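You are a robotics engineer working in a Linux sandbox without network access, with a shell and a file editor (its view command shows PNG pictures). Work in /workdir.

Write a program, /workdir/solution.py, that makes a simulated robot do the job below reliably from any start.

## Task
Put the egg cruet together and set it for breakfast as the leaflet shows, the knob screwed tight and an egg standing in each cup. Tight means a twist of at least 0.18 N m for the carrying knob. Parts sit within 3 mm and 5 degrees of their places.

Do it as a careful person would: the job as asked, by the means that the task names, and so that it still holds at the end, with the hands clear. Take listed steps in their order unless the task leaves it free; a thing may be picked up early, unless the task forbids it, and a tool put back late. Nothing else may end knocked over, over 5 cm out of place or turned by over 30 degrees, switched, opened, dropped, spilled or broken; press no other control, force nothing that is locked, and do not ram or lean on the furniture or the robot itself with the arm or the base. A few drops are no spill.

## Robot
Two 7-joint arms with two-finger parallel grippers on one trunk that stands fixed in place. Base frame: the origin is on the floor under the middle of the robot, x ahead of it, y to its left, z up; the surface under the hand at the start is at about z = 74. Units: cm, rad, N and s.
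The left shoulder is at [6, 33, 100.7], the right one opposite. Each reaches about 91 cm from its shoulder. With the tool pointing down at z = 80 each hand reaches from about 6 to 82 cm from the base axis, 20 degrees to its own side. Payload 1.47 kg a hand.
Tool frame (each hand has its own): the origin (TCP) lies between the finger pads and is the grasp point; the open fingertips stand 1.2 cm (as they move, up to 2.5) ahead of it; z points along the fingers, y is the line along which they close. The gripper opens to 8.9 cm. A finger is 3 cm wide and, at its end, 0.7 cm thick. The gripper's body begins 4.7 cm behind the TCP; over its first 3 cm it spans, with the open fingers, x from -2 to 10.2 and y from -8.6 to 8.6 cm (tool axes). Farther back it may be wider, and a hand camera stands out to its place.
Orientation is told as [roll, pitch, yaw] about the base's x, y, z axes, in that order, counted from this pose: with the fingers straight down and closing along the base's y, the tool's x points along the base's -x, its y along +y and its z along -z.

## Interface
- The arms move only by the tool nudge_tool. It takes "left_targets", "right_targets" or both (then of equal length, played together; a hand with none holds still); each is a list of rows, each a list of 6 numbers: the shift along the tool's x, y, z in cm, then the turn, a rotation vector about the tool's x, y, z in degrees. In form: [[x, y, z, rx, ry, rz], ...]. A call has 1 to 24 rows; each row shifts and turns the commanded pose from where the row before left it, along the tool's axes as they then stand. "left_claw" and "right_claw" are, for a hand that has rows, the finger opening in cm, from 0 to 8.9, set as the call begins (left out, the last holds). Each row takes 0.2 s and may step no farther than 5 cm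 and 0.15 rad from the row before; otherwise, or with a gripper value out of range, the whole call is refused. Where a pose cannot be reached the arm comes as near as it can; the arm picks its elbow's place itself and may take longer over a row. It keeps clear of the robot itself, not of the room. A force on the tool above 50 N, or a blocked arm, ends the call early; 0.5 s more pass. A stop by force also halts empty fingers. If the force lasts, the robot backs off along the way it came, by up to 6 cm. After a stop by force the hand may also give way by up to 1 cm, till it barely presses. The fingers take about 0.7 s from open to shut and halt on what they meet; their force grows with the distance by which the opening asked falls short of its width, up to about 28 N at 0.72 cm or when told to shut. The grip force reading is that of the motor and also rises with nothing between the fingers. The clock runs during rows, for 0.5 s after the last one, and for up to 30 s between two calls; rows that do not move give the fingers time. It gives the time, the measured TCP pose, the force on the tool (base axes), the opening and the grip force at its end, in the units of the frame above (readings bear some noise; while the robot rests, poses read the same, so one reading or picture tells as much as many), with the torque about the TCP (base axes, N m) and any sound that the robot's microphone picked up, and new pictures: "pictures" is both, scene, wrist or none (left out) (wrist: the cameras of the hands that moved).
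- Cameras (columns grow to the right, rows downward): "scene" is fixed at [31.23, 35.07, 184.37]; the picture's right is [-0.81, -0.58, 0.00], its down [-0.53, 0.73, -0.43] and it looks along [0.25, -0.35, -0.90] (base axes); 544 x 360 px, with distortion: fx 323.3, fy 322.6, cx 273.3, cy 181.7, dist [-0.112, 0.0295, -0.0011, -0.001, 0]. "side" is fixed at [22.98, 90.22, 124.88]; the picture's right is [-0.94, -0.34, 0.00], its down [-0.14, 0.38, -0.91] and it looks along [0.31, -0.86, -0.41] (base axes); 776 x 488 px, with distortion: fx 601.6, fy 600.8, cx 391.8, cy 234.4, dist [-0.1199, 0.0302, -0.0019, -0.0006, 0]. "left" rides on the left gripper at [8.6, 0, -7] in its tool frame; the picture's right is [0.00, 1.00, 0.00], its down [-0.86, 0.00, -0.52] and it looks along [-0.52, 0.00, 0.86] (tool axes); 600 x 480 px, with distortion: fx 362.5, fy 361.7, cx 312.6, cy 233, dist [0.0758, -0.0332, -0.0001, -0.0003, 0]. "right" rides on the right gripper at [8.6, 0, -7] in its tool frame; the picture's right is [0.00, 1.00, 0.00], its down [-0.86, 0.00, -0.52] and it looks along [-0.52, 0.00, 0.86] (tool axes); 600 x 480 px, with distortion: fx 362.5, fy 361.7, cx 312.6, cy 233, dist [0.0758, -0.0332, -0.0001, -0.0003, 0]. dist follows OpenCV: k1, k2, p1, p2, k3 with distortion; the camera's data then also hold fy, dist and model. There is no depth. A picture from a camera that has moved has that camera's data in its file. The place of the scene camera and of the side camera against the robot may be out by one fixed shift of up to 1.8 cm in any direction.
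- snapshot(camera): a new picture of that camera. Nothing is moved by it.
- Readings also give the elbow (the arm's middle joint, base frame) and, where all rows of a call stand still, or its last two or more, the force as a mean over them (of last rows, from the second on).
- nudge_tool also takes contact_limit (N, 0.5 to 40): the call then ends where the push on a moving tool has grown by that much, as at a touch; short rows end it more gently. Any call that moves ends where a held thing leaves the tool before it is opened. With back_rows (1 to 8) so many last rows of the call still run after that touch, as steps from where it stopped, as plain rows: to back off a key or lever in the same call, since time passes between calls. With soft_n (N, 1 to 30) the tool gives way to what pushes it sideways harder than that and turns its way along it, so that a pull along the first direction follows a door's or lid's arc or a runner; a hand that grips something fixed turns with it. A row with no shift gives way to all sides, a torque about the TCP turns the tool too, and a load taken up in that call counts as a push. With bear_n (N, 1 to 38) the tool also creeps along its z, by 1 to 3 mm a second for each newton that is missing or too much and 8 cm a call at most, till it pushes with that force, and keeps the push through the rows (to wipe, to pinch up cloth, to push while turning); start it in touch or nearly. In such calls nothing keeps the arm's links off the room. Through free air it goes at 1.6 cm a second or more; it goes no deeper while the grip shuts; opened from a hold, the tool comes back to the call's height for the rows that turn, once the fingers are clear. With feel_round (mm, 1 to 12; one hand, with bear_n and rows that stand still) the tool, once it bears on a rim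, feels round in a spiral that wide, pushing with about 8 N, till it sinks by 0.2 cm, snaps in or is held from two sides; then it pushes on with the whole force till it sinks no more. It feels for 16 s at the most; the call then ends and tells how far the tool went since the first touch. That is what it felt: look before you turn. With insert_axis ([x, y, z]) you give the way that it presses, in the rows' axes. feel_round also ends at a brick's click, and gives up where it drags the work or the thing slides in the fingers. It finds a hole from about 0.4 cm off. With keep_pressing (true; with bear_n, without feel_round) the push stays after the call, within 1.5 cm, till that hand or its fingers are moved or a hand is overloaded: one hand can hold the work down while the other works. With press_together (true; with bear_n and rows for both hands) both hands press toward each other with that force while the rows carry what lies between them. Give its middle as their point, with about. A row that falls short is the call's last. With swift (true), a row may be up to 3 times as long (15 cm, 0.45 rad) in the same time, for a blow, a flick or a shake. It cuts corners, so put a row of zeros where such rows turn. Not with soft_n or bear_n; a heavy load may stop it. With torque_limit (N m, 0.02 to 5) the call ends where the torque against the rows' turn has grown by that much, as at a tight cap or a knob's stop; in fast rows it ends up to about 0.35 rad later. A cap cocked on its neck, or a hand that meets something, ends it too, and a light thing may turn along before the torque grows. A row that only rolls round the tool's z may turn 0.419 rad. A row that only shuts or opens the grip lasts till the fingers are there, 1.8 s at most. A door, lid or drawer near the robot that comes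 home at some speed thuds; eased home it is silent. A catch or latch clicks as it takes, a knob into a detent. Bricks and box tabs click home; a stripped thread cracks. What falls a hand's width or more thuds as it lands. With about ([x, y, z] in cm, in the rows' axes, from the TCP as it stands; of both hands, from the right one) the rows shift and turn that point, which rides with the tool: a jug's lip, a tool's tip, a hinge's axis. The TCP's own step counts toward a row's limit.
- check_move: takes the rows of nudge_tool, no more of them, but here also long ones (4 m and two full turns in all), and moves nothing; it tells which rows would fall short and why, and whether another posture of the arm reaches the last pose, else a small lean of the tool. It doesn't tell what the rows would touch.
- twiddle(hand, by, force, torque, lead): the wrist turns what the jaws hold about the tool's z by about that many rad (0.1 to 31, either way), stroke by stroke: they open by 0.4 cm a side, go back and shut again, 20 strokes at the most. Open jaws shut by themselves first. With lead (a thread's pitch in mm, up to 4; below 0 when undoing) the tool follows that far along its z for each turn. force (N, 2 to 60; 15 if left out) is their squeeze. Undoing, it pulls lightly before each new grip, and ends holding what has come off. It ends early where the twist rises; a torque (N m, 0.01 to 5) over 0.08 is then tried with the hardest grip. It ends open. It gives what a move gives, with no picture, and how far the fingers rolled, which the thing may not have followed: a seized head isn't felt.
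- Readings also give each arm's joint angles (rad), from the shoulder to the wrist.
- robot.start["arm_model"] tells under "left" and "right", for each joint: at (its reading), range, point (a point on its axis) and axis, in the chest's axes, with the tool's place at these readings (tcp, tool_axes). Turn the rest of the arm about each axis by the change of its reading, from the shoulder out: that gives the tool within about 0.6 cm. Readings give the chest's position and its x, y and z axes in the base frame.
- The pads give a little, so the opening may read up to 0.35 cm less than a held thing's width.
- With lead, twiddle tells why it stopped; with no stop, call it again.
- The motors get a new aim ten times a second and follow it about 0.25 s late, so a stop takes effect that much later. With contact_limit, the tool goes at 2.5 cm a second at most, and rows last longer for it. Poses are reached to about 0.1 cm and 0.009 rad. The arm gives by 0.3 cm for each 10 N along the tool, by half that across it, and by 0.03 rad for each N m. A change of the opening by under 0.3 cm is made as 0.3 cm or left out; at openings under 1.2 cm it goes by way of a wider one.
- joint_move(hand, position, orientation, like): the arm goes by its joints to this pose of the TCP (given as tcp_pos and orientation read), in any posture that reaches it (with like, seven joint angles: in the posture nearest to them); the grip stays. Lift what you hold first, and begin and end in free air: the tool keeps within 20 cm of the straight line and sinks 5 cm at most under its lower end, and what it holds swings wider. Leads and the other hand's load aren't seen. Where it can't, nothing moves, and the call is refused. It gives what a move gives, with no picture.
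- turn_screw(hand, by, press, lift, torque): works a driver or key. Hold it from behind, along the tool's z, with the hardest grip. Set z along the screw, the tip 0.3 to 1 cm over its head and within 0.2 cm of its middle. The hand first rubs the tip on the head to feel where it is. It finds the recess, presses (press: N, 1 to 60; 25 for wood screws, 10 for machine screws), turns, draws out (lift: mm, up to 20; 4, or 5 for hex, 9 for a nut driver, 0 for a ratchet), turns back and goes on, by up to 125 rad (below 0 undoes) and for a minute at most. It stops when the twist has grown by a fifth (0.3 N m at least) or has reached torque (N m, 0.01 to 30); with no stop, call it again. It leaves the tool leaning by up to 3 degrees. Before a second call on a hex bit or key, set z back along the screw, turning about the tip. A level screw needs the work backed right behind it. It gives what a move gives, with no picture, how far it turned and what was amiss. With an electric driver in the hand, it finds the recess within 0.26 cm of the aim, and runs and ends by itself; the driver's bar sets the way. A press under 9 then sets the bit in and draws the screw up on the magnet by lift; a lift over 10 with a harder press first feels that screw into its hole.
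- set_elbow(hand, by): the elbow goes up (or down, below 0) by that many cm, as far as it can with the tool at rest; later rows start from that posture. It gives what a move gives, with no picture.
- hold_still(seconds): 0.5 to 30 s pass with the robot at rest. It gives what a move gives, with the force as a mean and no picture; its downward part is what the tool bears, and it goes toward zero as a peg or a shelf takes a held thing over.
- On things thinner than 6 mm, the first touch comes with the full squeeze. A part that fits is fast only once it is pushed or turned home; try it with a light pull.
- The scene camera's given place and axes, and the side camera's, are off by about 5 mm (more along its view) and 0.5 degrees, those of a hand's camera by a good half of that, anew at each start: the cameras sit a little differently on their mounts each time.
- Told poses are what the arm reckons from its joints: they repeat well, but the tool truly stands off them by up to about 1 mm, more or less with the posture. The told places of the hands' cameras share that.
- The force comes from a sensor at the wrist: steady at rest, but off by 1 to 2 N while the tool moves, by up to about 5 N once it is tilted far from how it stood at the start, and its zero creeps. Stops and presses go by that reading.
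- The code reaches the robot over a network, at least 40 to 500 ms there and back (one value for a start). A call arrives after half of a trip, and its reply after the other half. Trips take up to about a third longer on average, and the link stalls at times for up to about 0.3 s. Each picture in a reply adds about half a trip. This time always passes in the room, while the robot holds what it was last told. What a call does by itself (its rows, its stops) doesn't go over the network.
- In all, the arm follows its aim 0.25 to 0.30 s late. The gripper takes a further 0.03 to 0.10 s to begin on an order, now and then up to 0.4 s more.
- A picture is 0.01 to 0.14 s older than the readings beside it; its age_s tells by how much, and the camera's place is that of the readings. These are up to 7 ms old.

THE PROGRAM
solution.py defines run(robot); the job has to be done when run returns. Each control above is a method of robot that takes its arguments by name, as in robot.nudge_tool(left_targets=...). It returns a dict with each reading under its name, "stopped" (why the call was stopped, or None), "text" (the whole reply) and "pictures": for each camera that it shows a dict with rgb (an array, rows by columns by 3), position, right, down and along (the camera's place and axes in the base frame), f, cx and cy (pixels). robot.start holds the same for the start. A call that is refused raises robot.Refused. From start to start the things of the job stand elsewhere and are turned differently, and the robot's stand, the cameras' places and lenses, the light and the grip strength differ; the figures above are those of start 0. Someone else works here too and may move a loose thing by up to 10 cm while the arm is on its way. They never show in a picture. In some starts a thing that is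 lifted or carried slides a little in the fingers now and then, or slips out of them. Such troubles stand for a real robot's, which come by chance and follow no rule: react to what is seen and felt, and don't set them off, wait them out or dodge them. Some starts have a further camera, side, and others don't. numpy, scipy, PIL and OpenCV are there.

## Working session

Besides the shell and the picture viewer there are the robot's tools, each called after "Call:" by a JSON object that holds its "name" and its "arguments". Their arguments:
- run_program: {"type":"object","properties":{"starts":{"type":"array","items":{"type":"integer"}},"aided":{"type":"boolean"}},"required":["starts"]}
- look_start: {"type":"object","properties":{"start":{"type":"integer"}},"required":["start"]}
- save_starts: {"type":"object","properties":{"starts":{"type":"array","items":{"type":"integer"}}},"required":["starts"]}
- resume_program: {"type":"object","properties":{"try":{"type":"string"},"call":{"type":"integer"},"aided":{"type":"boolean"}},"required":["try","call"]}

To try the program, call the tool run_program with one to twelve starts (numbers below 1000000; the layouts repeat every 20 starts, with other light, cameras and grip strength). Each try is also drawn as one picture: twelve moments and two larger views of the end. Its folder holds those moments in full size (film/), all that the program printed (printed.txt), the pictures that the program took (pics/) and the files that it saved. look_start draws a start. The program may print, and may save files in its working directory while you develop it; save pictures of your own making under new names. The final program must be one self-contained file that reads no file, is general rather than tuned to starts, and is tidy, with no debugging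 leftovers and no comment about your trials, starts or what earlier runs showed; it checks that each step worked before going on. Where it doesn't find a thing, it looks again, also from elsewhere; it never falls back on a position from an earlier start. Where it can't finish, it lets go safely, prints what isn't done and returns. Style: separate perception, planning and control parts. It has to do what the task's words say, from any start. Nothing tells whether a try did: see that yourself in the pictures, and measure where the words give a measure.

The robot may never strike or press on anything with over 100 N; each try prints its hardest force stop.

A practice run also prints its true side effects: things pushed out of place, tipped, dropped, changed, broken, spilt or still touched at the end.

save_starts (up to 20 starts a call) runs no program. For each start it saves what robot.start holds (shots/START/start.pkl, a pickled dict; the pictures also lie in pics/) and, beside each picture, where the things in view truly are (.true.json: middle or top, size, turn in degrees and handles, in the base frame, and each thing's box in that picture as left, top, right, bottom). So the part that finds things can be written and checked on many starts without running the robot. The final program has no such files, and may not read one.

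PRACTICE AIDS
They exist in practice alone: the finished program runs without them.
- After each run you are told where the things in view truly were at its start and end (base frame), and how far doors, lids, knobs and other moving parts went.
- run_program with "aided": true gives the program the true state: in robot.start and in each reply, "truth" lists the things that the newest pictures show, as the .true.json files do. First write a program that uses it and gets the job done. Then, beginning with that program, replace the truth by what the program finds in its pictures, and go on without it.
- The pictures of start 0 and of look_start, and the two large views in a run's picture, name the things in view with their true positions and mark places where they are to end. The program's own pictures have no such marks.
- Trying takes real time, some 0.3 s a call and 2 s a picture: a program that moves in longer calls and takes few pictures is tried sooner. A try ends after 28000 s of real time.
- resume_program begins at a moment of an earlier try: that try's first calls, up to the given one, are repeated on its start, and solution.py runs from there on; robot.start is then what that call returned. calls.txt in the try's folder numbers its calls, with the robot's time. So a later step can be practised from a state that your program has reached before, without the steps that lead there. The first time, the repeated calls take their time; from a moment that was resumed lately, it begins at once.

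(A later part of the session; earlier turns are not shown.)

View /workdir/tmp/a.png

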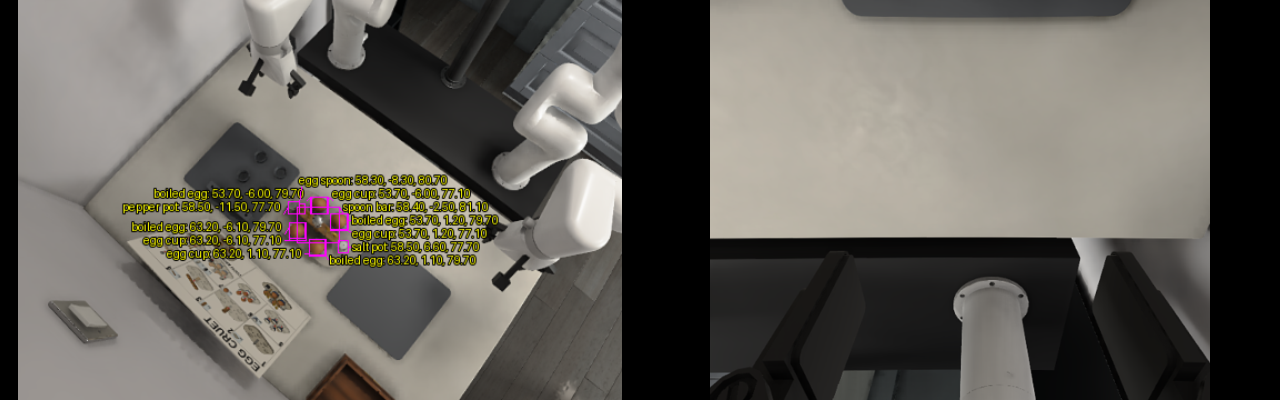

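```bash
cd /workdir; ls -l --time-style=full-iso runs/017_start0 runs/017_start2 | grep -E "solution|film.png|d079|d083_ins|log.txt" | awk '{print $7,$9}' | cut -c1-8,19-; rg(){ W=${W:-200} dev/lg $1 | awk -F'[][ ]' -v a=$2 -v b=$3 '$2>=a && $2<=b'; }; rg 017_start0 437 490 | grep -v "touch\|] base"; rg 017_start0 555 566 | grep "held\|follow\|aim"; rg 017_start0 716 760 | grep -v "touch\|] base"; rg 017_start0 823 825
```

```text
16:03:43 d079_inspect.pkl
00:00:00 film.png
16:32:46 log.txt
16:01:46 solution.py
16:03:44 d083_inspect.pkl
00:00:00 film.png
16:47:15 log.txt
16:01:47 solution.py
[437 981 76] locate egg [65.98 -16.21 77.95] t1 h123 q 0.96 1.00 2.0 ERR [0.08 -0.21 0.05] tt 0
[437 981 77] plan egg 2 ['R:1.1+0.1+1.5(t15>15)']
[439 986 78] ready [-0. 0.01 0.] q 0.95 1.00 1.0 opening 6.60
[442 991 78] held 4.08 [0.06 -0.02 0.05] [0.1 -0. 0.03] q 0.76 0.89 0.8 ERR [0.1 -0.2 0.05] tt 0
[447 999 78] follow egg [-0.01 -0.04 0.03 -0.07 0.03 0.02] [0.61 0.57 0.16] q 0.86 0.80 still 0.83 was 0.85 
[447 999 78] aim ERR [0.11 -0.22 -0.] tt 1
[447 999 78] drift cup [0.07 -0.02 -0.] q 0.74 0.80
[450 1009 78] lowered [-0.05 -0.01 0.03] [0.9 -0.1 0.8] 4.08
[459 1023 78] locate egg [68.21 5.73 79.71] t12 h113 q 0.76 0.97 1.3 ERR [0.11 -0.37 0.01] tt 0
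[459 1023 78] drift cup [0.08 0.01 0.] q 0.52 1.28
[459 1023 78] deviation egg 2 [0.17 11.64 11.64] [-0.01 -0.17 0.01]
[459 1023 79] plan egg 2 ['L:1.5+2.6+0.7(t12>0)']
[464 1034 79] ready [-0.04 0.05 0.] q 0.63 1.00 0.7 opening 5.95
[467 1040 79] held 4.15 [-0.01 0.12 0.13] [-0.09 -0.18 0.] q 0.56 0.97 0.5 ERR [0.03 -0.41 0.01] tt 0
[470 1045 79] follow egg [-0.34 -0.23 0.02 0.03 0.14 0.04] [3.67 -3.64 0.05] q 0.60 0.85 still 0.41 was 0.55 SLID
[470 1045 79] aim ERR [-0.11 -0.28 -0.05] tt 11
[470 1045 79] drift cup [-0.09 -0.02 -0.] q 0.70 0.87
[470 1045 79] way down egg 2 [68.15 5.89 79.7] t0 h-148 0.26
[472 1047 79] follow egg [-0.03 -0.24 0.04 -0.11 0.12 0.07] [3.69 0.78 0.35] q 0.82 0.85 still 0.56 was 0.60 SLID
[472 1047 79] aim ERR [-0.11 -0.22 -0.2] tt 6
[472 1047 79] drift cup [-0.07 0. -0.] q 0.69 0.84
[475 1057 79] lowered [-0.14 -0.07 -0.11] [-0.3 0.1 -1.7] 4.15
[484 1070 79] locate egg [68.12 5.85 79.76] t3 h-35 q 0.84 0.97 1.2 ERR [0.02 -0.25 0.06] tt 3
[484 1070 80] drift cup [0.08 -0.12 0.] q 0.67 1.29
[484 1070 80] deviation egg 2 [0.13 2.9 2.9] [-0.11 0.05 0.06]
[485 1070 91] REFUSED joint_move it found no way there; nothing moved
[485 1070 91] tour joint_move was refused: it found no way there; nothing moved
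[490 1090 92] no route left [0.85 0.75 0.06 1.49 0.89 0.5 0.17] [-0.09 -0.47 -0. 2.33 0. 1.28 -0.09] [40. 36. 102.02]
[490 1090 92] tour there is no clear way
[490 1090 92] no route left [0.85 0.75 0.06 1.49 0.89 0.5 0.17] [-0.09 -0.47 -0. 2.33 0. 1.28 -0.09] [40. 36. 102.02]
[490 1090 92] tour there is no clear way
[490 1090 92] TROUBLE the egg is not where it was
[560 1225 106] held 4.20 [-0.07 -0. 0.07] [0.03 -0.09 -0.] q 0.84 1.00 0.9 ERR [0.15 -0.21 0.01] tt 0
[564 1233 106] follow egg [-0.02 -0.08 0.39 0.05 0.09 0.4] [1.69 -0.67 -0.02] q 0.93 0.83 still 0.07 was 0.89 SLID
[564 1233 106] aim ERR [0.09 -0.23 0.08] tt 2
[566 1235 106] follow egg [0.01 -0.01 0.05 -0.1 0.01 0.05] [0.21 1.09 0.03] q 0.95 0.85 still 0.94 was 0.93 
[566 1235 106] aim ERR [0.07 -0.19 0.08] tt 2
[718 1522 130] locate spoon [74.54 -28.15 80.6] t1 h155 q 0.74 0.99 1.6 ERR [0.14 -0.15 -0.1] tt 0
[718 1522 130] plan spoon 1 ['R:0.2+1.7+0.9(t1>0)']
[723 1532 130] ready [-0.01 0.03 -0.] q 0.66 0.98 0.8 opening 3.10
[726 1538 130] held 0.43 [-0.39 -0.01 0.03] [-0.2 -0.38 0.13] q 0.77 0.78 0.2 ERR [0.07 -0.45 -0.1] tt 1
[730 1544 130] follow spoon [-0.01 -0.03 -0.02 0.03 0.05 -0.02] [0.39 -0.18 -0.06] q 0.72 0.52 still 0.70 was 0.80 
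[730 1544 130] aim ERR [0.02 -0.5 -0.13] tt 1
[730 1544 130] drift spoon bar [-0.06 0.02 -0.] q 0.87 0.52
[730 1544 130] way down spoon 1 [63.53 -0.91 80.35] t0 h-148 2.18
[732 1546 130] follow spoon [0.01 -0.03 -0.02 0.03 0.05 -0.02] [0.36 -0.08 -0.05] q 0.73 0.52 still 0.71 was 0.80 
[732 1546 130] aim ERR [0.03 -0.51 -0.14] tt 1
[732 1546 130] drift spoon bar [-0.07 0.04 -0.] q 0.87 0.51
[734 1551 130] lowered [-0.02 -0.02 6.95] [0.6 -0.6 0.7] 0.43
[735 1552 130] pushed [0.02 -0.02 6.95] [-0.7 -1.7 7.]
[736 1561 131] >> 2 : sank | the right : [-0.3, -0.36, -5.92]
[736 1561 131] felt [-0.25 -0.38 1.03] [0. -0.4 0.8]
[737 1562 131] lowered [-0.18 -0.38 1.03] [0.7 -0.1 0.5] 0.43
[738 1564 131] pushed [-0.22 -0.37 0.36] [0.2 -0.5 0.8]
[739 1566 131] lowered [-0.18 -0.37 0.27] [0.5 -0.1 1.3] 0.43
[751 1583 131] locate spoon [63.27 -0.9 80.66] t3 h-174 q 0.66 0.74 1.5 ERR [-0.03 -0.2 -0.04] tt 2
[751 1583 131] drift spoon bar [-0.02 -0.02 -0.] q 0.78 1.66
[751 1583 131] deviation spoon 1 [0.34 2.98 3.17] [-0.13 0.01 0.32]
[758 1594 132] locate spoon [74.49 -23.67 80.67] t1 h-167 q 0.74 0.98 1.6 ERR [0.09 -0.17 -0.03] tt 0
[758 1594 132] plan spoon 2 ['R:0.2+1.2+3.4(t15>15)']
[823 1716 136] locate spoon [74.47 -14.67 80.67] t1 h-170 q 0.71 0.98 1.6 ERR [0.07 -0.17 -0.03] tt 0
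[823 1716 136] plan spoon 4 ['R:0.5+1.0+3.6(t30>30)']
[825 1719 136] ready [0.07 0.02 -0.] q 0.31 0.99 0.8 opening 3.10
[825 1719 136] TROUBLE the spoon is no longer where it was
```

```bash
cd /workdir; wc -l src/*.py; cat src/00_head.py src/10_geometry.py src/22_models.py src/26_leaflet.py
```

```text
    13 src/00_head.py
   162 src/10_geometry.py
    94 src/20_shapes.py
   161 src/22_models.py
    41 src/24_hand.py
    42 src/26_leaflet.py
   116 src/30_view.py
   193 src/32_fit.py
   232 src/34_scene.py
    42 src/36_held.py
   112 src/40_kinematics.py
    77 src/42_routes.py
    46 src/44_grips.py
   167 src/46_transfers.py
    90 src/50_control.py
    57 src/52_arms.py
    88 src/54_lookout.py
   154 src/56_handler.py
    95 src/60_job.py
  1982 total
"""Assemble the egg cruet as its leaflet shows and set it for breakfast.

The file has five sections: geometry, the models of the things, perception, planning and
control; the job at the end ties them together. Lengths are in cm, poses are 4 x 4 matrices.
"""
from dataclasses import dataclass, field
from functools import cached_property
from itertools import islice

import cv2
import numpy as np
from scipy.spatial.transform import Rotation

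# ======================================================================================
# Geometry
# ======================================================================================

X, Y, Z = np.eye(3)


def unit(vectors):
    vectors = np.asarray(vectors, float)
    return vectors / np.maximum(np.linalg.norm(vectors, axis=-1, keepdims=True), 1e-9)


def frame(rotation=np.eye(3), origin=(0, 0, 0)):
    """Poses from rotations and origins, which broadcast against each other."""
    rotation, origin = np.asarray(rotation, float), np.asarray(origin, float)
    pose = np.zeros(np.broadcast_shapes(rotation.shape[:-2], origin.shape[:-1]) + (4, 4))
    pose[..., :3, :3], pose[..., :3, 3], pose[..., 3, 3] = rotation, origin, 1
    return pose


def shift(x=0.0, y=0.0, z=0.0):
    return frame(origin=np.stack(np.broadcast_arrays(x, y, z), -1))


def turn(axis, degrees):
    return frame(Rotation.from_rotvec(np.multiply.outer(np.radians(degrees), axis)).as_matrix())


def inverse(pose):
    rotation = np.swapaxes(pose[..., :3, :3], -1, -2)
    return frame(rotation, -(rotation @ pose[..., :3, 3:])[..., 0])


def place(pose, points):
    """Points given in the pose's frame, expressed in the frame around it."""
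    points = np.asarray(points, float)
    if points.ndim == 1:
        return pose[..., :3, :3] @ points + pose[..., :3, 3]
    return points @ np.swapaxes(pose[..., :3, :3], -1, -2) + pose[..., None, :3, 3]


def products(first, second):
    """Every pose of the first set followed by every pose of the second."""
    return (np.reshape(first, (-1, 1, 4, 4)) @ np.reshape(second, (1, -1, 4, 4))).reshape(-1, 4, 4)


def moved(pose, step, pivot):
    """The pose after a shift step[:3] and a turn step[3:] about the pivot."""
    change = Rotation.from_rotvec(step[3:]).as_matrix()
    return frame(change, pivot + step[:3] - change @ pivot) @ pose


def rotation_between(first, second):
    """The rotation vector that takes the first pose's axes to the second's."""
    change = second[..., :3, :3] @ np.swapaxes(first[..., :3, :3], -1, -2)
    return Rotation.from_matrix(change).as_rotvec()


def angle(first, second):
    return np.degrees(np.arccos(np.clip((unit(first) * unit(second)).sum(-1), -1, 1)))


def swing(source, target):
    """The smallest turn that takes one direction to another."""
    return turn(unit(np.cross(source, target) + 1e-9 * Y), angle(source, target))


def span(reach, step):
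    """Values from -reach to reach that include zero."""
    count = int(round(reach / step))
    return step * np.arange(-count, count + 1)


def lattice(xs, ys, zs=(0.0,)):
    return np.stack(np.meshgrid(xs, ys, zs, indexing="ij"), -1).reshape(-1, 3)


@dataclass
class Solids:
    """A set of boxes with rounded upright edges; a cylinder is a box that is all rounding."""
    poses: np.ndarray
    halves: np.ndarray
    roundings: np.ndarray

    def __add__(self, other):
        return Solids(np.concatenate([self.poses, other.poses]), np.concatenate([self.halves, other.halves]),
                      np.concatenate([self.roundings, other.roundings]))

    def __getitem__(self, chosen):
        return Solids(self.poses[chosen], self.halves[chosen], self.roundings[chosen])

    def at(self, pose):
        return Solids(pose @ self.poses, self.halves, self.roundings)

    def grown(self, margin):
        return Solids(self.poses, self.halves + margin, np.maximum(self.roundings + margin, 0))

    def to_local(self, points):
        return (points - self.poses[:, None, :3, 3]) @ self.poses[:, :3, :3]

    def local_distances(self, local):
        beyond, rounding = np.abs(local) - self.halves[:, None], self.roundings[:, None]
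        x, y, z = beyond[..., 0] + rounding, beyond[..., 1] + rounding, beyond[..., 2]
        side = np.sqrt(np.maximum(x, 0) ** 2 + np.maximum(y, 0) ** 2) + np.minimum(np.maximum(x, y), 0) - rounding
        return np.sqrt(np.maximum(side, 0) ** 2 + np.maximum(z, 0) ** 2) + np.minimum(np.maximum(side, z), 0)

    def distances(self, points):
        """The signed distance of each solid (rows) to each point (columns)."""
        return self.local_distances(self.to_local(np.reshape(points, (-1, 3))))

    def clearance(self, centres, radii, limit=3.0):
        """For each row of spheres, its least distance to any solid, up to the limit."""
        middles = centres.mean(1)
        extents = (np.linalg.norm(centres - middles[:, None], axis=2) + radii).max(1)
        least = np.full(len(centres), limit)
        for index, near in enumerate(self.distances(middles) < extents + limit):
            if near.any():
                gaps = self[[index]].distances(centres[near]).reshape(near.sum(), -1) - radii
                least[near] = np.minimum(least[near], gaps.min(1))
        return least

    def block(self, points, eye):
        """Which of the points are hidden from the eye."""
        start = self.to_local(points)
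        way = self.to_local(eye[None]) - start + 1e-9
        first, second = (-self.halves[:, None] - start) / way, (self.halves[:, None] - start) / way
        enter = np.maximum(np.minimum(first, second).max(2), 0.25 / np.linalg.norm(eye - points, axis=1))
        leave = np.minimum(np.maximum(first, second).min(2), 1)
        inside = self.local_distances(start + way * ((enter + leave) / 2)[..., None]) < 0
        return ((enter < leave) & inside).any(0)


NOTHING = Solids(np.zeros((0, 4, 4)), np.zeros((0, 3)), np.zeros(0))


def box(xs, ys, zs, rounding=0.0):
    limits = np.array([xs, ys, zs], float)
    return Solids(frame(origin=[limits.mean(1)]), np.abs(np.diff(limits)).T / 2, np.array([rounding]))


def cylinder(radius, zs, x=0.0, y=0.0):
    return box((x - radius, x + radius), (y - radius, y + radius), zs, radius)


def rounded_outline(half_x, half_y, rounding, step):
    """Points and outward normals round a rectangle with rounded corners."""
    inner = np.array([half_x - rounding, half_y - rounding, 0])
    arc_points = int(round(rounding * np.pi / 2 / step))
    points, normals = [], []
    for quarter in range(4):
        bearings = (quarter + (np.arange(arc_points) + 0.5) / max(arc_points, 1)) * np.pi / 2
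        arc = np.stack([np.cos(bearings), np.sin(bearings), 0 * bearings], -1)
        side = np.round(turn(Z, 90 * quarter)[:3, 0])
        along = np.cross(Z, side)
        count = int(round(2 * abs(inner @ along) / step))
        fractions = (2 * np.arange(count) + 1) / max(count, 1) - 1
        points += [inner * (side + np.outer(fractions, along)) + rounding * side,
                   inner * (side + along) + rounding * arc]
        normals += [np.tile(side, (count, 1)), arc]
    return np.concatenate(points), np.concatenate(normals)


PAINTS = ("tan", "brown", "yellow", "blue", "white", "dark", "plain")


def band(paint, radius, height, slope=0.0):
    """Spots of paint round a turned shape, as rows of point, normal and paint number."""
    radial = turn(Z, np.arange(0, 360, 30))[:, :3, 0]
    return np.column_stack([radius * radial + height * Z, unit(radial + slope * Z), np.full(12, PAINTS.index(paint))])


def patch(paint, points, normal):
    return np.column_stack([points, np.tile(normal, (len(points), 1)), np.full(len(points), PAINTS.index(paint))])


def disc(paint, radius, height, normal):
    return patch(paint, band(paint, radius, height)[::2, :3], normal)


@dataclass(eq=False)
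class Model:
    """A kind of thing. Its z runs from foot to top; rests are the tilts at which it is likely to lie.

    A turned thing looks the same all round its z, a reversible one is the same upside down,
    and one that stands can be left on its foot on a flat top.
    """
    name: str
    shapes: list
    spots: list
    solids: Solids
    height: float = 0.0
    rests: tuple = (0,)
    turned: bool = False
    reversible: bool = False
    stands: bool = True

    def edges(self, eyes):
        return [np.concatenate(parts, 1) for parts in zip(*(shape.edges(eyes) for shape in self.shapes))]

    def paint(self, eyes):
        """The spots of paint, their paint numbers and, for each eye, which of them face it."""
        spots = np.concatenate(self.spots)
        facing = (unit(eyes[:, None] - spots[:, :3]) * spots[:, 3:6]).sum(-1) > 0.35
        return spots[:, :3], spots[:, 6].astype(int), facing

    @cached_property
    def hull(self):
        """Points all over the surface."""
        return self.edges(100 * unit(lattice((-1, 0.1, 1), (-1, 0.1, 1), (-0.8, 0.1, 0.8))))[0].reshape(-1, 3)

    def centre(self, pose):
        return place(pose, self.height / 2 * Z)

    def lowest(self, pose):
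        return place(pose, self.hull)[..., 2].min(-1)

    @cached_property
    def twins(self):
        """The changes of pose that leave it as it is."""
        spins = turn(Z, np.arange(0, 360, 15 if self.turned else 180))
        return products([np.eye(4), shift(z=self.height) @ turn(Y, 180)][:1 + self.reversible], spins)

    def aligned(self, pose, like):
        """The pose that means the same as the given one and is most like the other."""
        pose = max(pose @ self.twins, key=lambda twin: (twin[:3, :3] * like[:3, :3]).sum())
        return frame((swing(like[:3, 2], pose[:3, 2]) @ like)[:3, :3], pose[:3, 3]) if self.turned else pose

    def levelled(self, pose):
        """The same pose, for a turned thing with its y level."""
        heading = np.degrees(np.arctan2(pose[1, 2], pose[0, 2]))
        return shift(*pose[:3, 3]) @ turn(Z, heading) @ turn(Y, angle(pose[:3, 2], Z)) if self.turned else pose

    def deviation(self, pose, wanted):
        """How far it is from the wanted pose: in cm, and in degrees of lean and of turn in all."""
        pose = self.aligned(pose, wanted)
        return np.array([np.linalg.norm(self.centre(pose) - self.centre(wanted)), angle(pose[:3, 2], wanted[:3, 2]),
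                         np.degrees(np.linalg.norm(rotation_between(pose, wanted)))])

    def resting(self, tilts, step=15):
        """Poses on the plane z = 0 with the middle over the origin, at every heading that makes a difference."""
        poses = np.concatenate([
            turn(Z, np.arange(0, 1 if self.turned and tilt % 180 == 0 else 360, step))
            @ turn(Y, tilt) @ shift(z=-self.height / 2) for tilt in tilts])
        return shift(z=-self.lowest(poses)) @ poses


POT = Model("pot",
            [Lathe([(1.45, 0), (1.45, 4.52), (1.38, 4.55), (1.38, 5.25), (1.14, 5.6)],
                   rings=[(1.45, 0), (1.45, 4.53), (1.14, 5.6)])],
            [band("plain", 1.45, height) for height in (0.9, 2.2, 3.5)] + [disc("plain", 0.7, 5.6, Z)],
            cylinder(1.45, (0, 5.6)), 5.6, (0, 90), True)
COLUMN = Model("column",
               [Lathe([(1.2, 0), (1.2, 0.5), (1.08, 1.0), (1.08, 3.9), (1.2, 4.4), (1.2, 4.9)],
                      rings=[(1.2, 0), (1.2, 4.9), (0.8, 0), (0.8, 4.9)], step=0.25)],
               [band("tan", 1.1, height) for height in (0.6, 1.8, 3.1, 4.3)]
               + [disc("tan", 1.0, 0, -Z), disc("tan", 1.0, 4.9, Z)],
               cylinder(1.2, (0, 4.9)), 4.9, (0, 90), True, True)
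KNOB = Model("knob",
             [Lathe([(1.1, 0), (1.1, 0.4), (0.7, 0.7), (0.56, 3.2), (1.4, 3.7), (1.4, 5.1), (0.9, 5.8)],
                    rings=[(1.1, 0), (1.1, 0.4), (1.4, 3.7), (0.9, 5.8)], step=0.25)],
             [band("plain", 0.6, 2.0), band("plain", 1.4, 4.5), disc("plain", 0.5, 5.8, Z), disc("plain", 0.7, 0, -Z)],
             cylinder(1.1, (0, 0.7)) + cylinder(0.7, (0.7, 3.2)) + cylinder(1.42, (3.2, 5.8)), 5.8, (0, 85, 180), True)
CUP = Model("cup",
            [Lathe([(1.65, 0), (1.71, 0.76), (1.15, 1.22), (1.15, 1.57), (1.89, 2.3), (2.18, 2.9), (2.3, 3.6),
                    (2.42, 4.42)],
                   rings=[(1.65, 0), (1.71, 0.76), (1.86, 2.31), (2.08, 2.67), (2.28, 3.32), (2.29, 4.46)])],
            [band("blue", 1.71, 0.4), band("blue", 2.0, 2.5, -0.5), band("blue", 2.4, 3.9, -0.1),
             disc("white", 1.4, 4.3, Z), disc("white", 1.0, 0, -Z)],
            cylinder(1.71, (0, 2.1)) + cylinder(2.2, (2.1, 2.9)) + cylinder(2.45, (2.9, 4.4)), 4.4, (0, 79, 180), True)
EGG = Model("egg", [Ovoid(2.145, 0, 5.7, taper=0.1, count=60)],
            [band("tan", *ring) for ring in ((1.0, 0.3, -3), (1.9, 1.3, -0.5), (2.15, 2.6, 0), (1.8, 4.1, 0.5),
                                             (1.0, 5.3, 2))],
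            cylinder(1.55, (0, 5.7)) + cylinder(1.95, (0.7, 4.7)) + cylinder(2.15, (1.4, 3.8)), 5.7, (0, 88), True,
            stands=False)

SPOON_HOLES = (-3.2, 3.2, -5.8, 5.8)
BAR = Model("spoon bar",
            [Slab(0, 1, [(0, 0, 1.3, 7.1, 1.3)], [(0, 0, 0.57, 0.57, 0)] + [(0, y, 0.53, 0.53, 0.53) for y in SPOON_HOLES])],
            [patch("tan", lattice((-0.6, 0.6), (-4.5, -2, -1.2, 1.2, 2, 4.5), (z,)), normal)
             for z, normal in ((1, Z), (0, -Z))]
            + [patch("tan", lattice((1.3 * side,), span(5, 2), (0.5,)), side * X) for side in (-1, 1)],
            box((-1.3, 1.3), (-7.1, 7.1), (0, 1), 1.3), 1.0, (0, 35, 90), reversible=True)
SPOON = Model("spoon",
              [Lathe([(0.2, 0), (0.34, 0.2), (0.34, 7.25), (0.24, 8.65)], rings=[(0.2, 0)]),
               Ovoid(1.03, 8.65, 11.7, flatness=0.34, count=36)],
              [band("yellow", 0.1, height) for height in (3.5, 5.5, 7.5)]
              + [band("yellow", 0.2, 9.7), band("yellow", 0.2, 10.7), disc("yellow", 0.1, 11, Z)],
              cylinder(0.34, (0, 8.65)) + box((-0.35, 0.35), (-1.03, 1.03), (8.65, 11.7), 0.35), 11.7, (88,), stands=False)

CUP_SEATS = [(4.7, -3.6), (4.7, 3.6), (-4.7, -3.6), (-4.7, 3.6)]
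POT_SEATS = {"salt pot": 9.0, "pepper pot": -9.0}
BASE_THICKNESS, POST_HEIGHT, STUD_HEIGHT = 1.7, 5.85, 6.9
BASE_SLAB = box((-7.8, 7.8), (-11.5, 11.5), (-BASE_THICKNESS, 0), 4.0)
POST = box((-0.5, 0.5), (-0.5, 0.5), (0, POST_HEIGHT)) + cylinder(0.3, (POST_HEIGHT, STUD_HEIGHT))
BASE = Model("base",
             [Slab(-0.6, 0, holes=[(x, y, 1.75, 1.75, 1.75) for x, y in CUP_SEATS]
                   + [(0, y, 1.5, 1.5, 1.5) for y in POT_SEATS.values()], step=0.35),
              Slab(-0.6, 0, holes=[(0, y, 0.485, 0.485, 0.485) for y in SPOON_HOLES], step=0.2)],
             [patch("white", lattice((-2.5, 2.5), (-7.5, -1.5, 1.5, 7.5)), Z)], BASE_SLAB + POST)

TABLE = Model("table", [Slab(-0.1, 0, [(0, 0, 40, 60, 0)], step=2.0)],
              [patch("white", lattice((-36, -25, 0), (-56, 56)), Z)], box((-40, 40), (-60, 60), (-10, 0)))
WALLS = box((-140, 60), (-80, -60), (-70, 200)) + box((40, 60), (-80, 160), (-70, 200)) \
    + box((-100, -77), (-80, 160), (-70, 200))
TRAY_HEIGHT = 0.9
TRAY = Model("tray", [Slab(0, TRAY_HEIGHT, [(0, 0, 12.6, 13.6, 1.5)], step=1.0)],
             [patch("dark", lattice((-11.8, 11.8), span(12, 4), (TRAY_HEIGHT,)), Z),
              patch("dark", lattice(span(8, 4), (-12.8, 12.8), (TRAY_HEIGHT,)), Z)],
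             box((-12.6, 12.6), (-13.6, 13.6), (0, TRAY_HEIGHT), 1.5))
RINGS = [(x, y) for x in (-0.3, -8.5) for y in (9.2, 1.0)]
RACK = box((7.2, 9.8), (-4.3, 12.3), (0, 3.7))
RACK_HOLES = [(8.5, y) for y in (10.75, 6.25, 1.75, -2.75)]
TRAY_FITTINGS = sum((cylinder(2.0, (0, 1.8), x, y) for x, y in RINGS), RACK)
LEAFLET_LEAN = turn(Y, -60)
LEAFLET = Model("leaflet", [Slab(-0.1, 0, [(14.85, 0, 14.85, 21, 0)], step=1.0)],
                [patch("white", lattice((0.5, 29), span(20, 4)), Z)], box((0, 29.7), (-21, 21), (-8, 0)))
TEA_BOX = Model("tea box", [Slab(0, 4.2, [(0, 0, 6.2, 9.5, 0)], step=1.0), Slab(5.3, 5.4, holes=[(0, 0, 4.7, 8.0, 0)], step=1.0)],
                [patch("brown", lattice((-5.4, 0), (-8.7, -4, 4, 8.7), (4.2,)), Z),
                 patch("brown", lattice((-6.2,), (-8.7, -5, 5, 8.7), (1,)), -X),
                 patch("plain", lattice((-7.2,), span(9, 3)), Z)],
                box((-6.2, 6.2), (-9.5, 9.5), (0, 5.4)))


@dataclass(eq=False)
class Place:
    """A pose for a part, which goes down the last depth into a seat or a hole.

    The leaflet's places have names; on names the place that one is in, if that isn't the base itself.
    """
    model: Model
    pose: np.ndarray
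    depth: float = 0.0
    name: str = ""
    on: str = ""

    @property
    def rise(self):
        """How high above it a part is free to be carried."""
        return max(self.depth + 2.5, 5.0)

    @property
    def slack(self):
        """How far above it a part may come to rest and yet be in; the knob still has to be screwed down."""
        return 0.6 if not self.depth or self.model in (KNOB, EGG) else 0.35

    def at(self, pose):
        return Place(self.model, pose @ self.pose, self.depth, self.name, self.on)


SEAT_DEPTH, POT_DEPTH, SPOON_DEPTH, EGG_HEIGHT = 0.8, 0.8, 1.2, 1.95
BAR_TOP = COLUMN.height + BAR.height
LEAFLET_STEPS = (
    [Place(COLUMN, shift(), STUD_HEIGHT, "column"),
     Place(BAR, shift(z=COLUMN.height), STUD_HEIGHT - COLUMN.height, "spoon bar"),
     Place(KNOB, shift(z=BAR_TOP), STUD_HEIGHT - BAR_TOP, "knob")]
    + [Place(CUP, shift(x, y, -SEAT_DEPTH), SEAT_DEPTH, f"cup {k + 1}") for k, (x, y) in enumerate(CUP_SEATS)]
    + [Place(EGG, shift(x, y, EGG_HEIGHT - SEAT_DEPTH), CUP.height - EGG_HEIGHT, f"egg {k + 1}", f"cup {k + 1}")
       for k, (x, y) in enumerate(CUP_SEATS)]
    + [Place(POT, shift(0, y, -POT_DEPTH), POT_DEPTH, name) for name, y in POT_SEATS.items()]
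    + [Place(SPOON, shift(0, y, -SPOON_DEPTH), BAR_TOP + SPOON_DEPTH, f"spoon {k + 1}", "spoon bar")
       for k, y in enumerate(SPOON_HOLES)])
TRAY_HOLDERS = ([Place(EGG, shift(x, y, TRAY_HEIGHT + 0.2), 0.7) for x, y in RINGS]
                + [Place(SPOON, shift(x, y, TRAY_HEIGHT), 2.8) for x, y in RACK_HOLES])
```

```bash
cd /workdir; cat src/56_handler.py src/60_job.py
```

```text
TIGHT, THREAD_PITCH = 0.26, 1.0


class Handler:
    """Carries out transfers: takes a part, carries it, sets it down and lets go."""

    def __init__(self, arms):
        self.arms, self.scene = arms, arms.scene
        self.knob_tight = False

    def move(self, planner, transfer):
        arm = next(arm for arm in self.arms if arm.body is transfer.body)
        self.take(arm, planner.part, transfer, planner.opening(transfer.grip, transfer.pick, transfer.source))
        gripping = arm.pose
        if not arm.glide((shift(z=1) @ gripping, 0.3), (shift(z=transfer.source.rise) @ gripping, 1.5), contact_limit=7):
            arm.glide((gripping, 0.3), contact_limit=12)
            self.release(arm, arm.width + 1.2)
            raise Trouble(f"the {planner.model.name} couldn't be lifted")
        self.deliver(arm, transfer.grip, transfer.target, transfer.put)

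    def take(self, arm, part, transfer, opening):
        """Close the fingers on a part, after a last look at it."""
        scene, model, planned = self.scene, part.model, transfer.pick.tool
        self.arms.travel(arm, planned @ shift(z=-BACK_OFF), transfer.pick.joints)
        view = arm.look(opening)
        found = fit(model, part.pose, [view], scene.blockers(part), SLIDING, reaches=(10, 6, 4, 2))
        dbg('ready', (found.pose - part.pose)[:3, 3], 'q %.2f %.2f %.1f' % (found.outline, found.paint, found.sight), 'opening', opening)  #DBG
        dump('ready', [view], scene, part, found.pose)  #DBG
        if found.quality < 0.5 * part.quality:
            raise Trouble(f"the {model.name} is no longer where it was")
        tool = shift(*(model.centre(found.pose) - part.centre)) @ planned
        part.pose = found.pose
        if not arm.glide((tool @ shift(z=-1.5), 1.0), (tool, 0.3), contact_limit=6):
            arm.glide((tool @ shift(z=-BACK_OFF), 1.0))
            raise Trouble(f"the fingers met something on the way to the {model.name}")
        arm.set_opening(0)
        if abs(arm.width - transfer.grip.width) > min(0.55, 0.65 * transfer.grip.width):
            dbg('width', arm.width)  #DBG
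            self.release(arm, opening)
            raise Trouble(f"the fingers didn't close on the {model.name} as they should")
        view, nominal = arm.look(), inverse(transfer.grip.tool)
        guess = model.aligned(inverse(arm.pose) @ part.pose, nominal)
        guess[1, 3] -= model.centre(guess)[1]
        found = fit(model, arm.pose @ guess, [view], scene.blockers(part), SLIDING, reaches=(14, 8, 5, 3, 2))
        arm.hold = Hold(part, model.aligned(inverse(arm.pose) @ found.pose, nominal), arm.width)
        arm.hold.follow(view, arm.pose, scene.blockers(part))
        dbg('held', arm.width, (arm.hold.pose - nominal)[:3, 3], np.degrees(rotation_between(nominal, arm.hold.pose)), 'q %.2f %.2f %.1f' % (found.outline, found.paint, found.sight), err(model, found.pose))  #DBG
        dump('held', [view], scene, part, found.pose)  #DBG

    def deliver(self, arm, grip, target, reach):
        """Set the held part down at the target; where it has slid too far for that, find a new way or a stop."""
        hold, tries = arm.hold, 0
        while tries < 3:
            wanted = reach.tool @ inverse(grip.tool)
            self.arms.travel(arm, shift(z=target.rise) @ wanted @ inverse(hold.pose), reach.joints)
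            drift = self.aim(arm, target)
            tries += 1
            if (hold.part.model.deviation(hold.pose, inverse(grip.tool)) > (0.3, 5, 5)).any():
                grip, target, reach = self.way_down(arm, [target])
                tries -= 0.5
            elif self.seat(arm, drift @ wanted @ inverse(hold.pose), target):
                if hold.part.model is KNOB and target.name:
                    self.screw(arm)
                hold.part.pose = hold.part.model.levelled(wanted)
                planner = Planner(self.scene, [arm.body], hold.part)
                self.release(arm, min(planner.opening(grip, reach, target), grip.width + 1.2))
                return
        raise Trouble(f"the {hold.part.model.name} doesn't go into its place")

    def way_down(self, arm, targets=()):
        """The grip as it now is, with the first of the targets or else a stop where it lets the hand put its part."""
        part = arm.hold.part
        grip = Grip(inverse(arm.hold.pose), arm.hold.width, 0.0, True)
        planner = Planner(self.scene, [arm.body], part, grips=[grip])
        for stations in [[target] for target in targets] + list(planner.stops()):
            options = [(station, reach) for station in stations for reach in planner.reaches(station).values()]
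            if options:
                station, reach = min(options, key=lambda option: option[1].cost)
                dbg('way down', station.name, show(part.model, station.pose), reach.cost)  #DBG
                return grip, station, reach
        raise Trouble(f"there is no way to put the {part.model.name} down")

    def aim(self, arm, target):
        """Look at the held part and at its target; gives the shift that the target turns out to have."""
        scene, hold, view = self.scene, arm.hold, arm.look()
        shows = hold.follow(view, arm.pose, scene.obstacles(hold.part).grown(0.2))
        dbg('aim', err(hold.part.model, arm.pose @ hold.pose))  #DBG
        dump('aim', [view], scene, hold.part, arm.pose @ hold.pose)  #DBG
        if not shows:
            raise Trouble(f"the {hold.part.model.name} can't be made out in the hand")
        hold.part.pose = arm.pose @ hold.pose
        return scene.drift(target, [view]) if target.name else np.eye(4)

    def seat(self, arm, tool, target):
        """Lower the held part until it bears; where it stops short, push, then feel for the hole.

        Tells whether it is down; if not, it is lifted again.
        """
        def height():
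            return (arm.pose - tool)[2, 3]

        depth, down = target.depth, (-Z @ tool[:3, :3]).tolist()
        legs = [(depth + 0.5, 0.6), (depth - 0.3, 0.1), (0.4, 0.3), (-0.5, 0.1)] if 1 < depth < 2 or depth > 2.6 else [(depth + 0.5, 0.6), (-0.5, 0.1)]
        arm.glide((shift(z=depth + 1.2) @ tool, 1.0), contact_limit=6)
        for _ in range(3):
            before = height()
            arm.glide(*[(frame(tool[:3, :3], arm.pose[:3, 3] + (level - before) * Z), pace)
                        for level, pace in legs if level < before], contact_limit=4)
            dbg('lowered', (arm.pose - tool)[:3, 3], arm.force, arm.width)  #DBG
            touch = height()
            if touch > target.slack and depth:
                arm.nudge(np.zeros((4, 6)), bear_n=6, insert_axis=down)
                dbg('pushed', (arm.pose - tool)[:3, 3], arm.force)  #DBG
            if height() > max(target.slack, touch - 0.3) and depth and target.model is not EGG:
                arm.nudge(np.zeros((2, 6)), bear_n=6, feel_round=3, insert_axis=down)
                dbg('felt', (arm.pose - tool)[:3, 3], arm.force)  #DBG
            if height() < target.slack:
                return True
            if height() > touch - 0.3:
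                break
        arm.glide((shift(z=target.rise - height()) @ arm.pose, 1.0))
        return False

    def screw(self, arm):
        """Turn the knob until the twist tells that it is tight."""
        arm.hold = None
        for _ in range(6):
            arm.call("twiddle", hand=arm.hand, by=15, force=20, torque=TIGHT, lead=THREAD_PITCH)
            dbg('twiddled', arm.pose[:3, 3], arm.force, arm.torque, arm.width)  #DBG
            if arm.stopped:
                self.knob_tight = "torque" in arm.stopped
                break

    def release(self, arm, opening):
        arm.hold = None
        arm.set_opening(opening)
        arm.glide((arm.pose @ shift(z=-1.5), 0.5), (arm.pose @ shift(z=-BACK_OFF), 1.5))

    def free_hand(self, arm):
        """Put down what the hand holds, in whatever way it can be done."""
        try:
            self.deliver(arm, *self.way_down(arm))
        except Trouble as trouble:
            dbg('free_hand', trouble)  #DBG
        if arm.hold:
            spot = min(Planner(self.scene, [], arm.hold.part).free_spots(),
                       key=lambda spot: np.linalg.norm(spot - arm.pose[:3, 3]))
            try:
                self.arms.travel(arm, frame(arm.pose[:3, :3], spot + 14 * Z), arm.joints)
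                arm.glide((shift(z=-14) @ arm.pose, 0.3), contact_limit=4)
            finally:
                self.release(arm, arm.width + 1.2)


# ======================================================================================
# The job
# ======================================================================================

TOLERANCE = (0.27, 4.0, 12.0)
MOST_SETBACKS, MOST_MOVES = 5, 5


class Job:
    """Works through the leaflet's steps in their order."""

    def __init__(self, robot):
        left, right = Arm(robot, "left"), Arm(robot, "right")
        self.scene = Scene([arm.view_of(robot.start["pictures"][arm.hand]) for arm in (left, right)])
        self.arms = Arms(left, right, self.scene)
        self.lookout, self.handler = Lookout(self.arms), Handler(self.arms)

    def open_places(self):
        return [goal for goal in self.scene.places if goal not in self.scene.filled]

    def sits(self, part, goal):
        """Whether a part that has just been inspected is in its place."""
        if self.scene.seat_of(part.model, part.pose) is not goal:
            return False
        self.scene.track_base(part.views)
        wanted = self.scene.drift(goal, part.views) @ goal.pose
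        dbg('deviation', goal.name, part.model.deviation(part.pose, wanted), part.centre - part.model.centre(wanted))  #DBG
        return (part.model.deviation(part.pose, wanted) < np.array(TOLERANCE) * (3 if part.model in (POT, SPOON, KNOB) else 1)).all()

    def plan(self, part, goal):
        planner = Planner(self.scene, [arm.body for arm in self.arms], part)
        seat = self.scene.seat_of(part.model, part.pose)
        return planner, planner.plan(Place(part.model, part.pose, *(seat.depth, seat.name) if seat else ()), goal)

    def choose(self, goal):
        """The part that is to fill a place: the one that is there already, or the one that gets there most easily."""
        scene = self.scene
        parts = [part for part in scene.parts if part.model is goal.model and part not in self.scene.filled.values()]
        if goal.model is POT:
            parts = [] if scene.missing(POT) else sorted(parts, key=lambda pot: -lightness(pot.pose, pot.views, scene.obstacles(pot)))[:1]
        if not parts:
            raise Trouble(f"there is no {goal.model.name} to be seen")
        there = [part for part in parts if scene.seat_of(part.model, part.pose) is goal]
        if there or len(parts) == 1:
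            return (there + parts)[0]
        return min(parts, key=lambda part: sum(step.cost for step in self.plan(part, goal)[1]) or np.inf)

    def fill(self, goal):
        """Move a part until it is seen to sit in its place."""
        part = self.choose(goal)
        for _ in range(MOST_MOVES):
            if not self.lookout.inspect(part):
                raise Trouble(f"the {part.model.name} is not where it was")
            if self.sits(part, goal):
                self.scene.filled[goal] = part
                return
            planner, plan = self.plan(part, goal)
            dbg('plan', goal.name, [desc(t) for t in plan])  #DBG
            if not plan:
                raise Trouble(f"there is no way to bring the {part.model.name} to its place")
            self.handler.move(planner, plan[0])
        raise Trouble(f"the {part.model.name} doesn't stay in its place")

    def recover(self):
        """Empty the hands and find out where everything is now."""
        for arm in self.arms:
            if arm.hold:
                self.handler.free_hand(arm)
            self.arms.draw_up(arm)
        self.lookout.look_again([part for part in self.scene.filled.values() if part.model in (COLUMN, BAR, KNOB, CUP)])
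        self.scene.filled = {goal: part for goal, part in self.scene.filled.items()
                       if part in self.scene.parts and self.scene.seat_of(part.model, part.pose) is goal}

    def work(self):
        self.lookout.look_round()
        for setback in range(MOST_SETBACKS):
            try:
                if setback:
                    self.recover()
                while self.open_places():
                    self.fill(self.open_places()[0])
                return
            except Trouble as trouble:
                dbg('TROUBLE', trouble)  #DBG


def run(robot):
    job = Job(robot)
    job.work()
    for arm in job.arms:
        if arm.hold:
            job.handler.free_hand(arm)
    for arm in job.arms:
        job.arms.park(arm)
    print("not done:", [goal.name for goal in job.open_places()])
```

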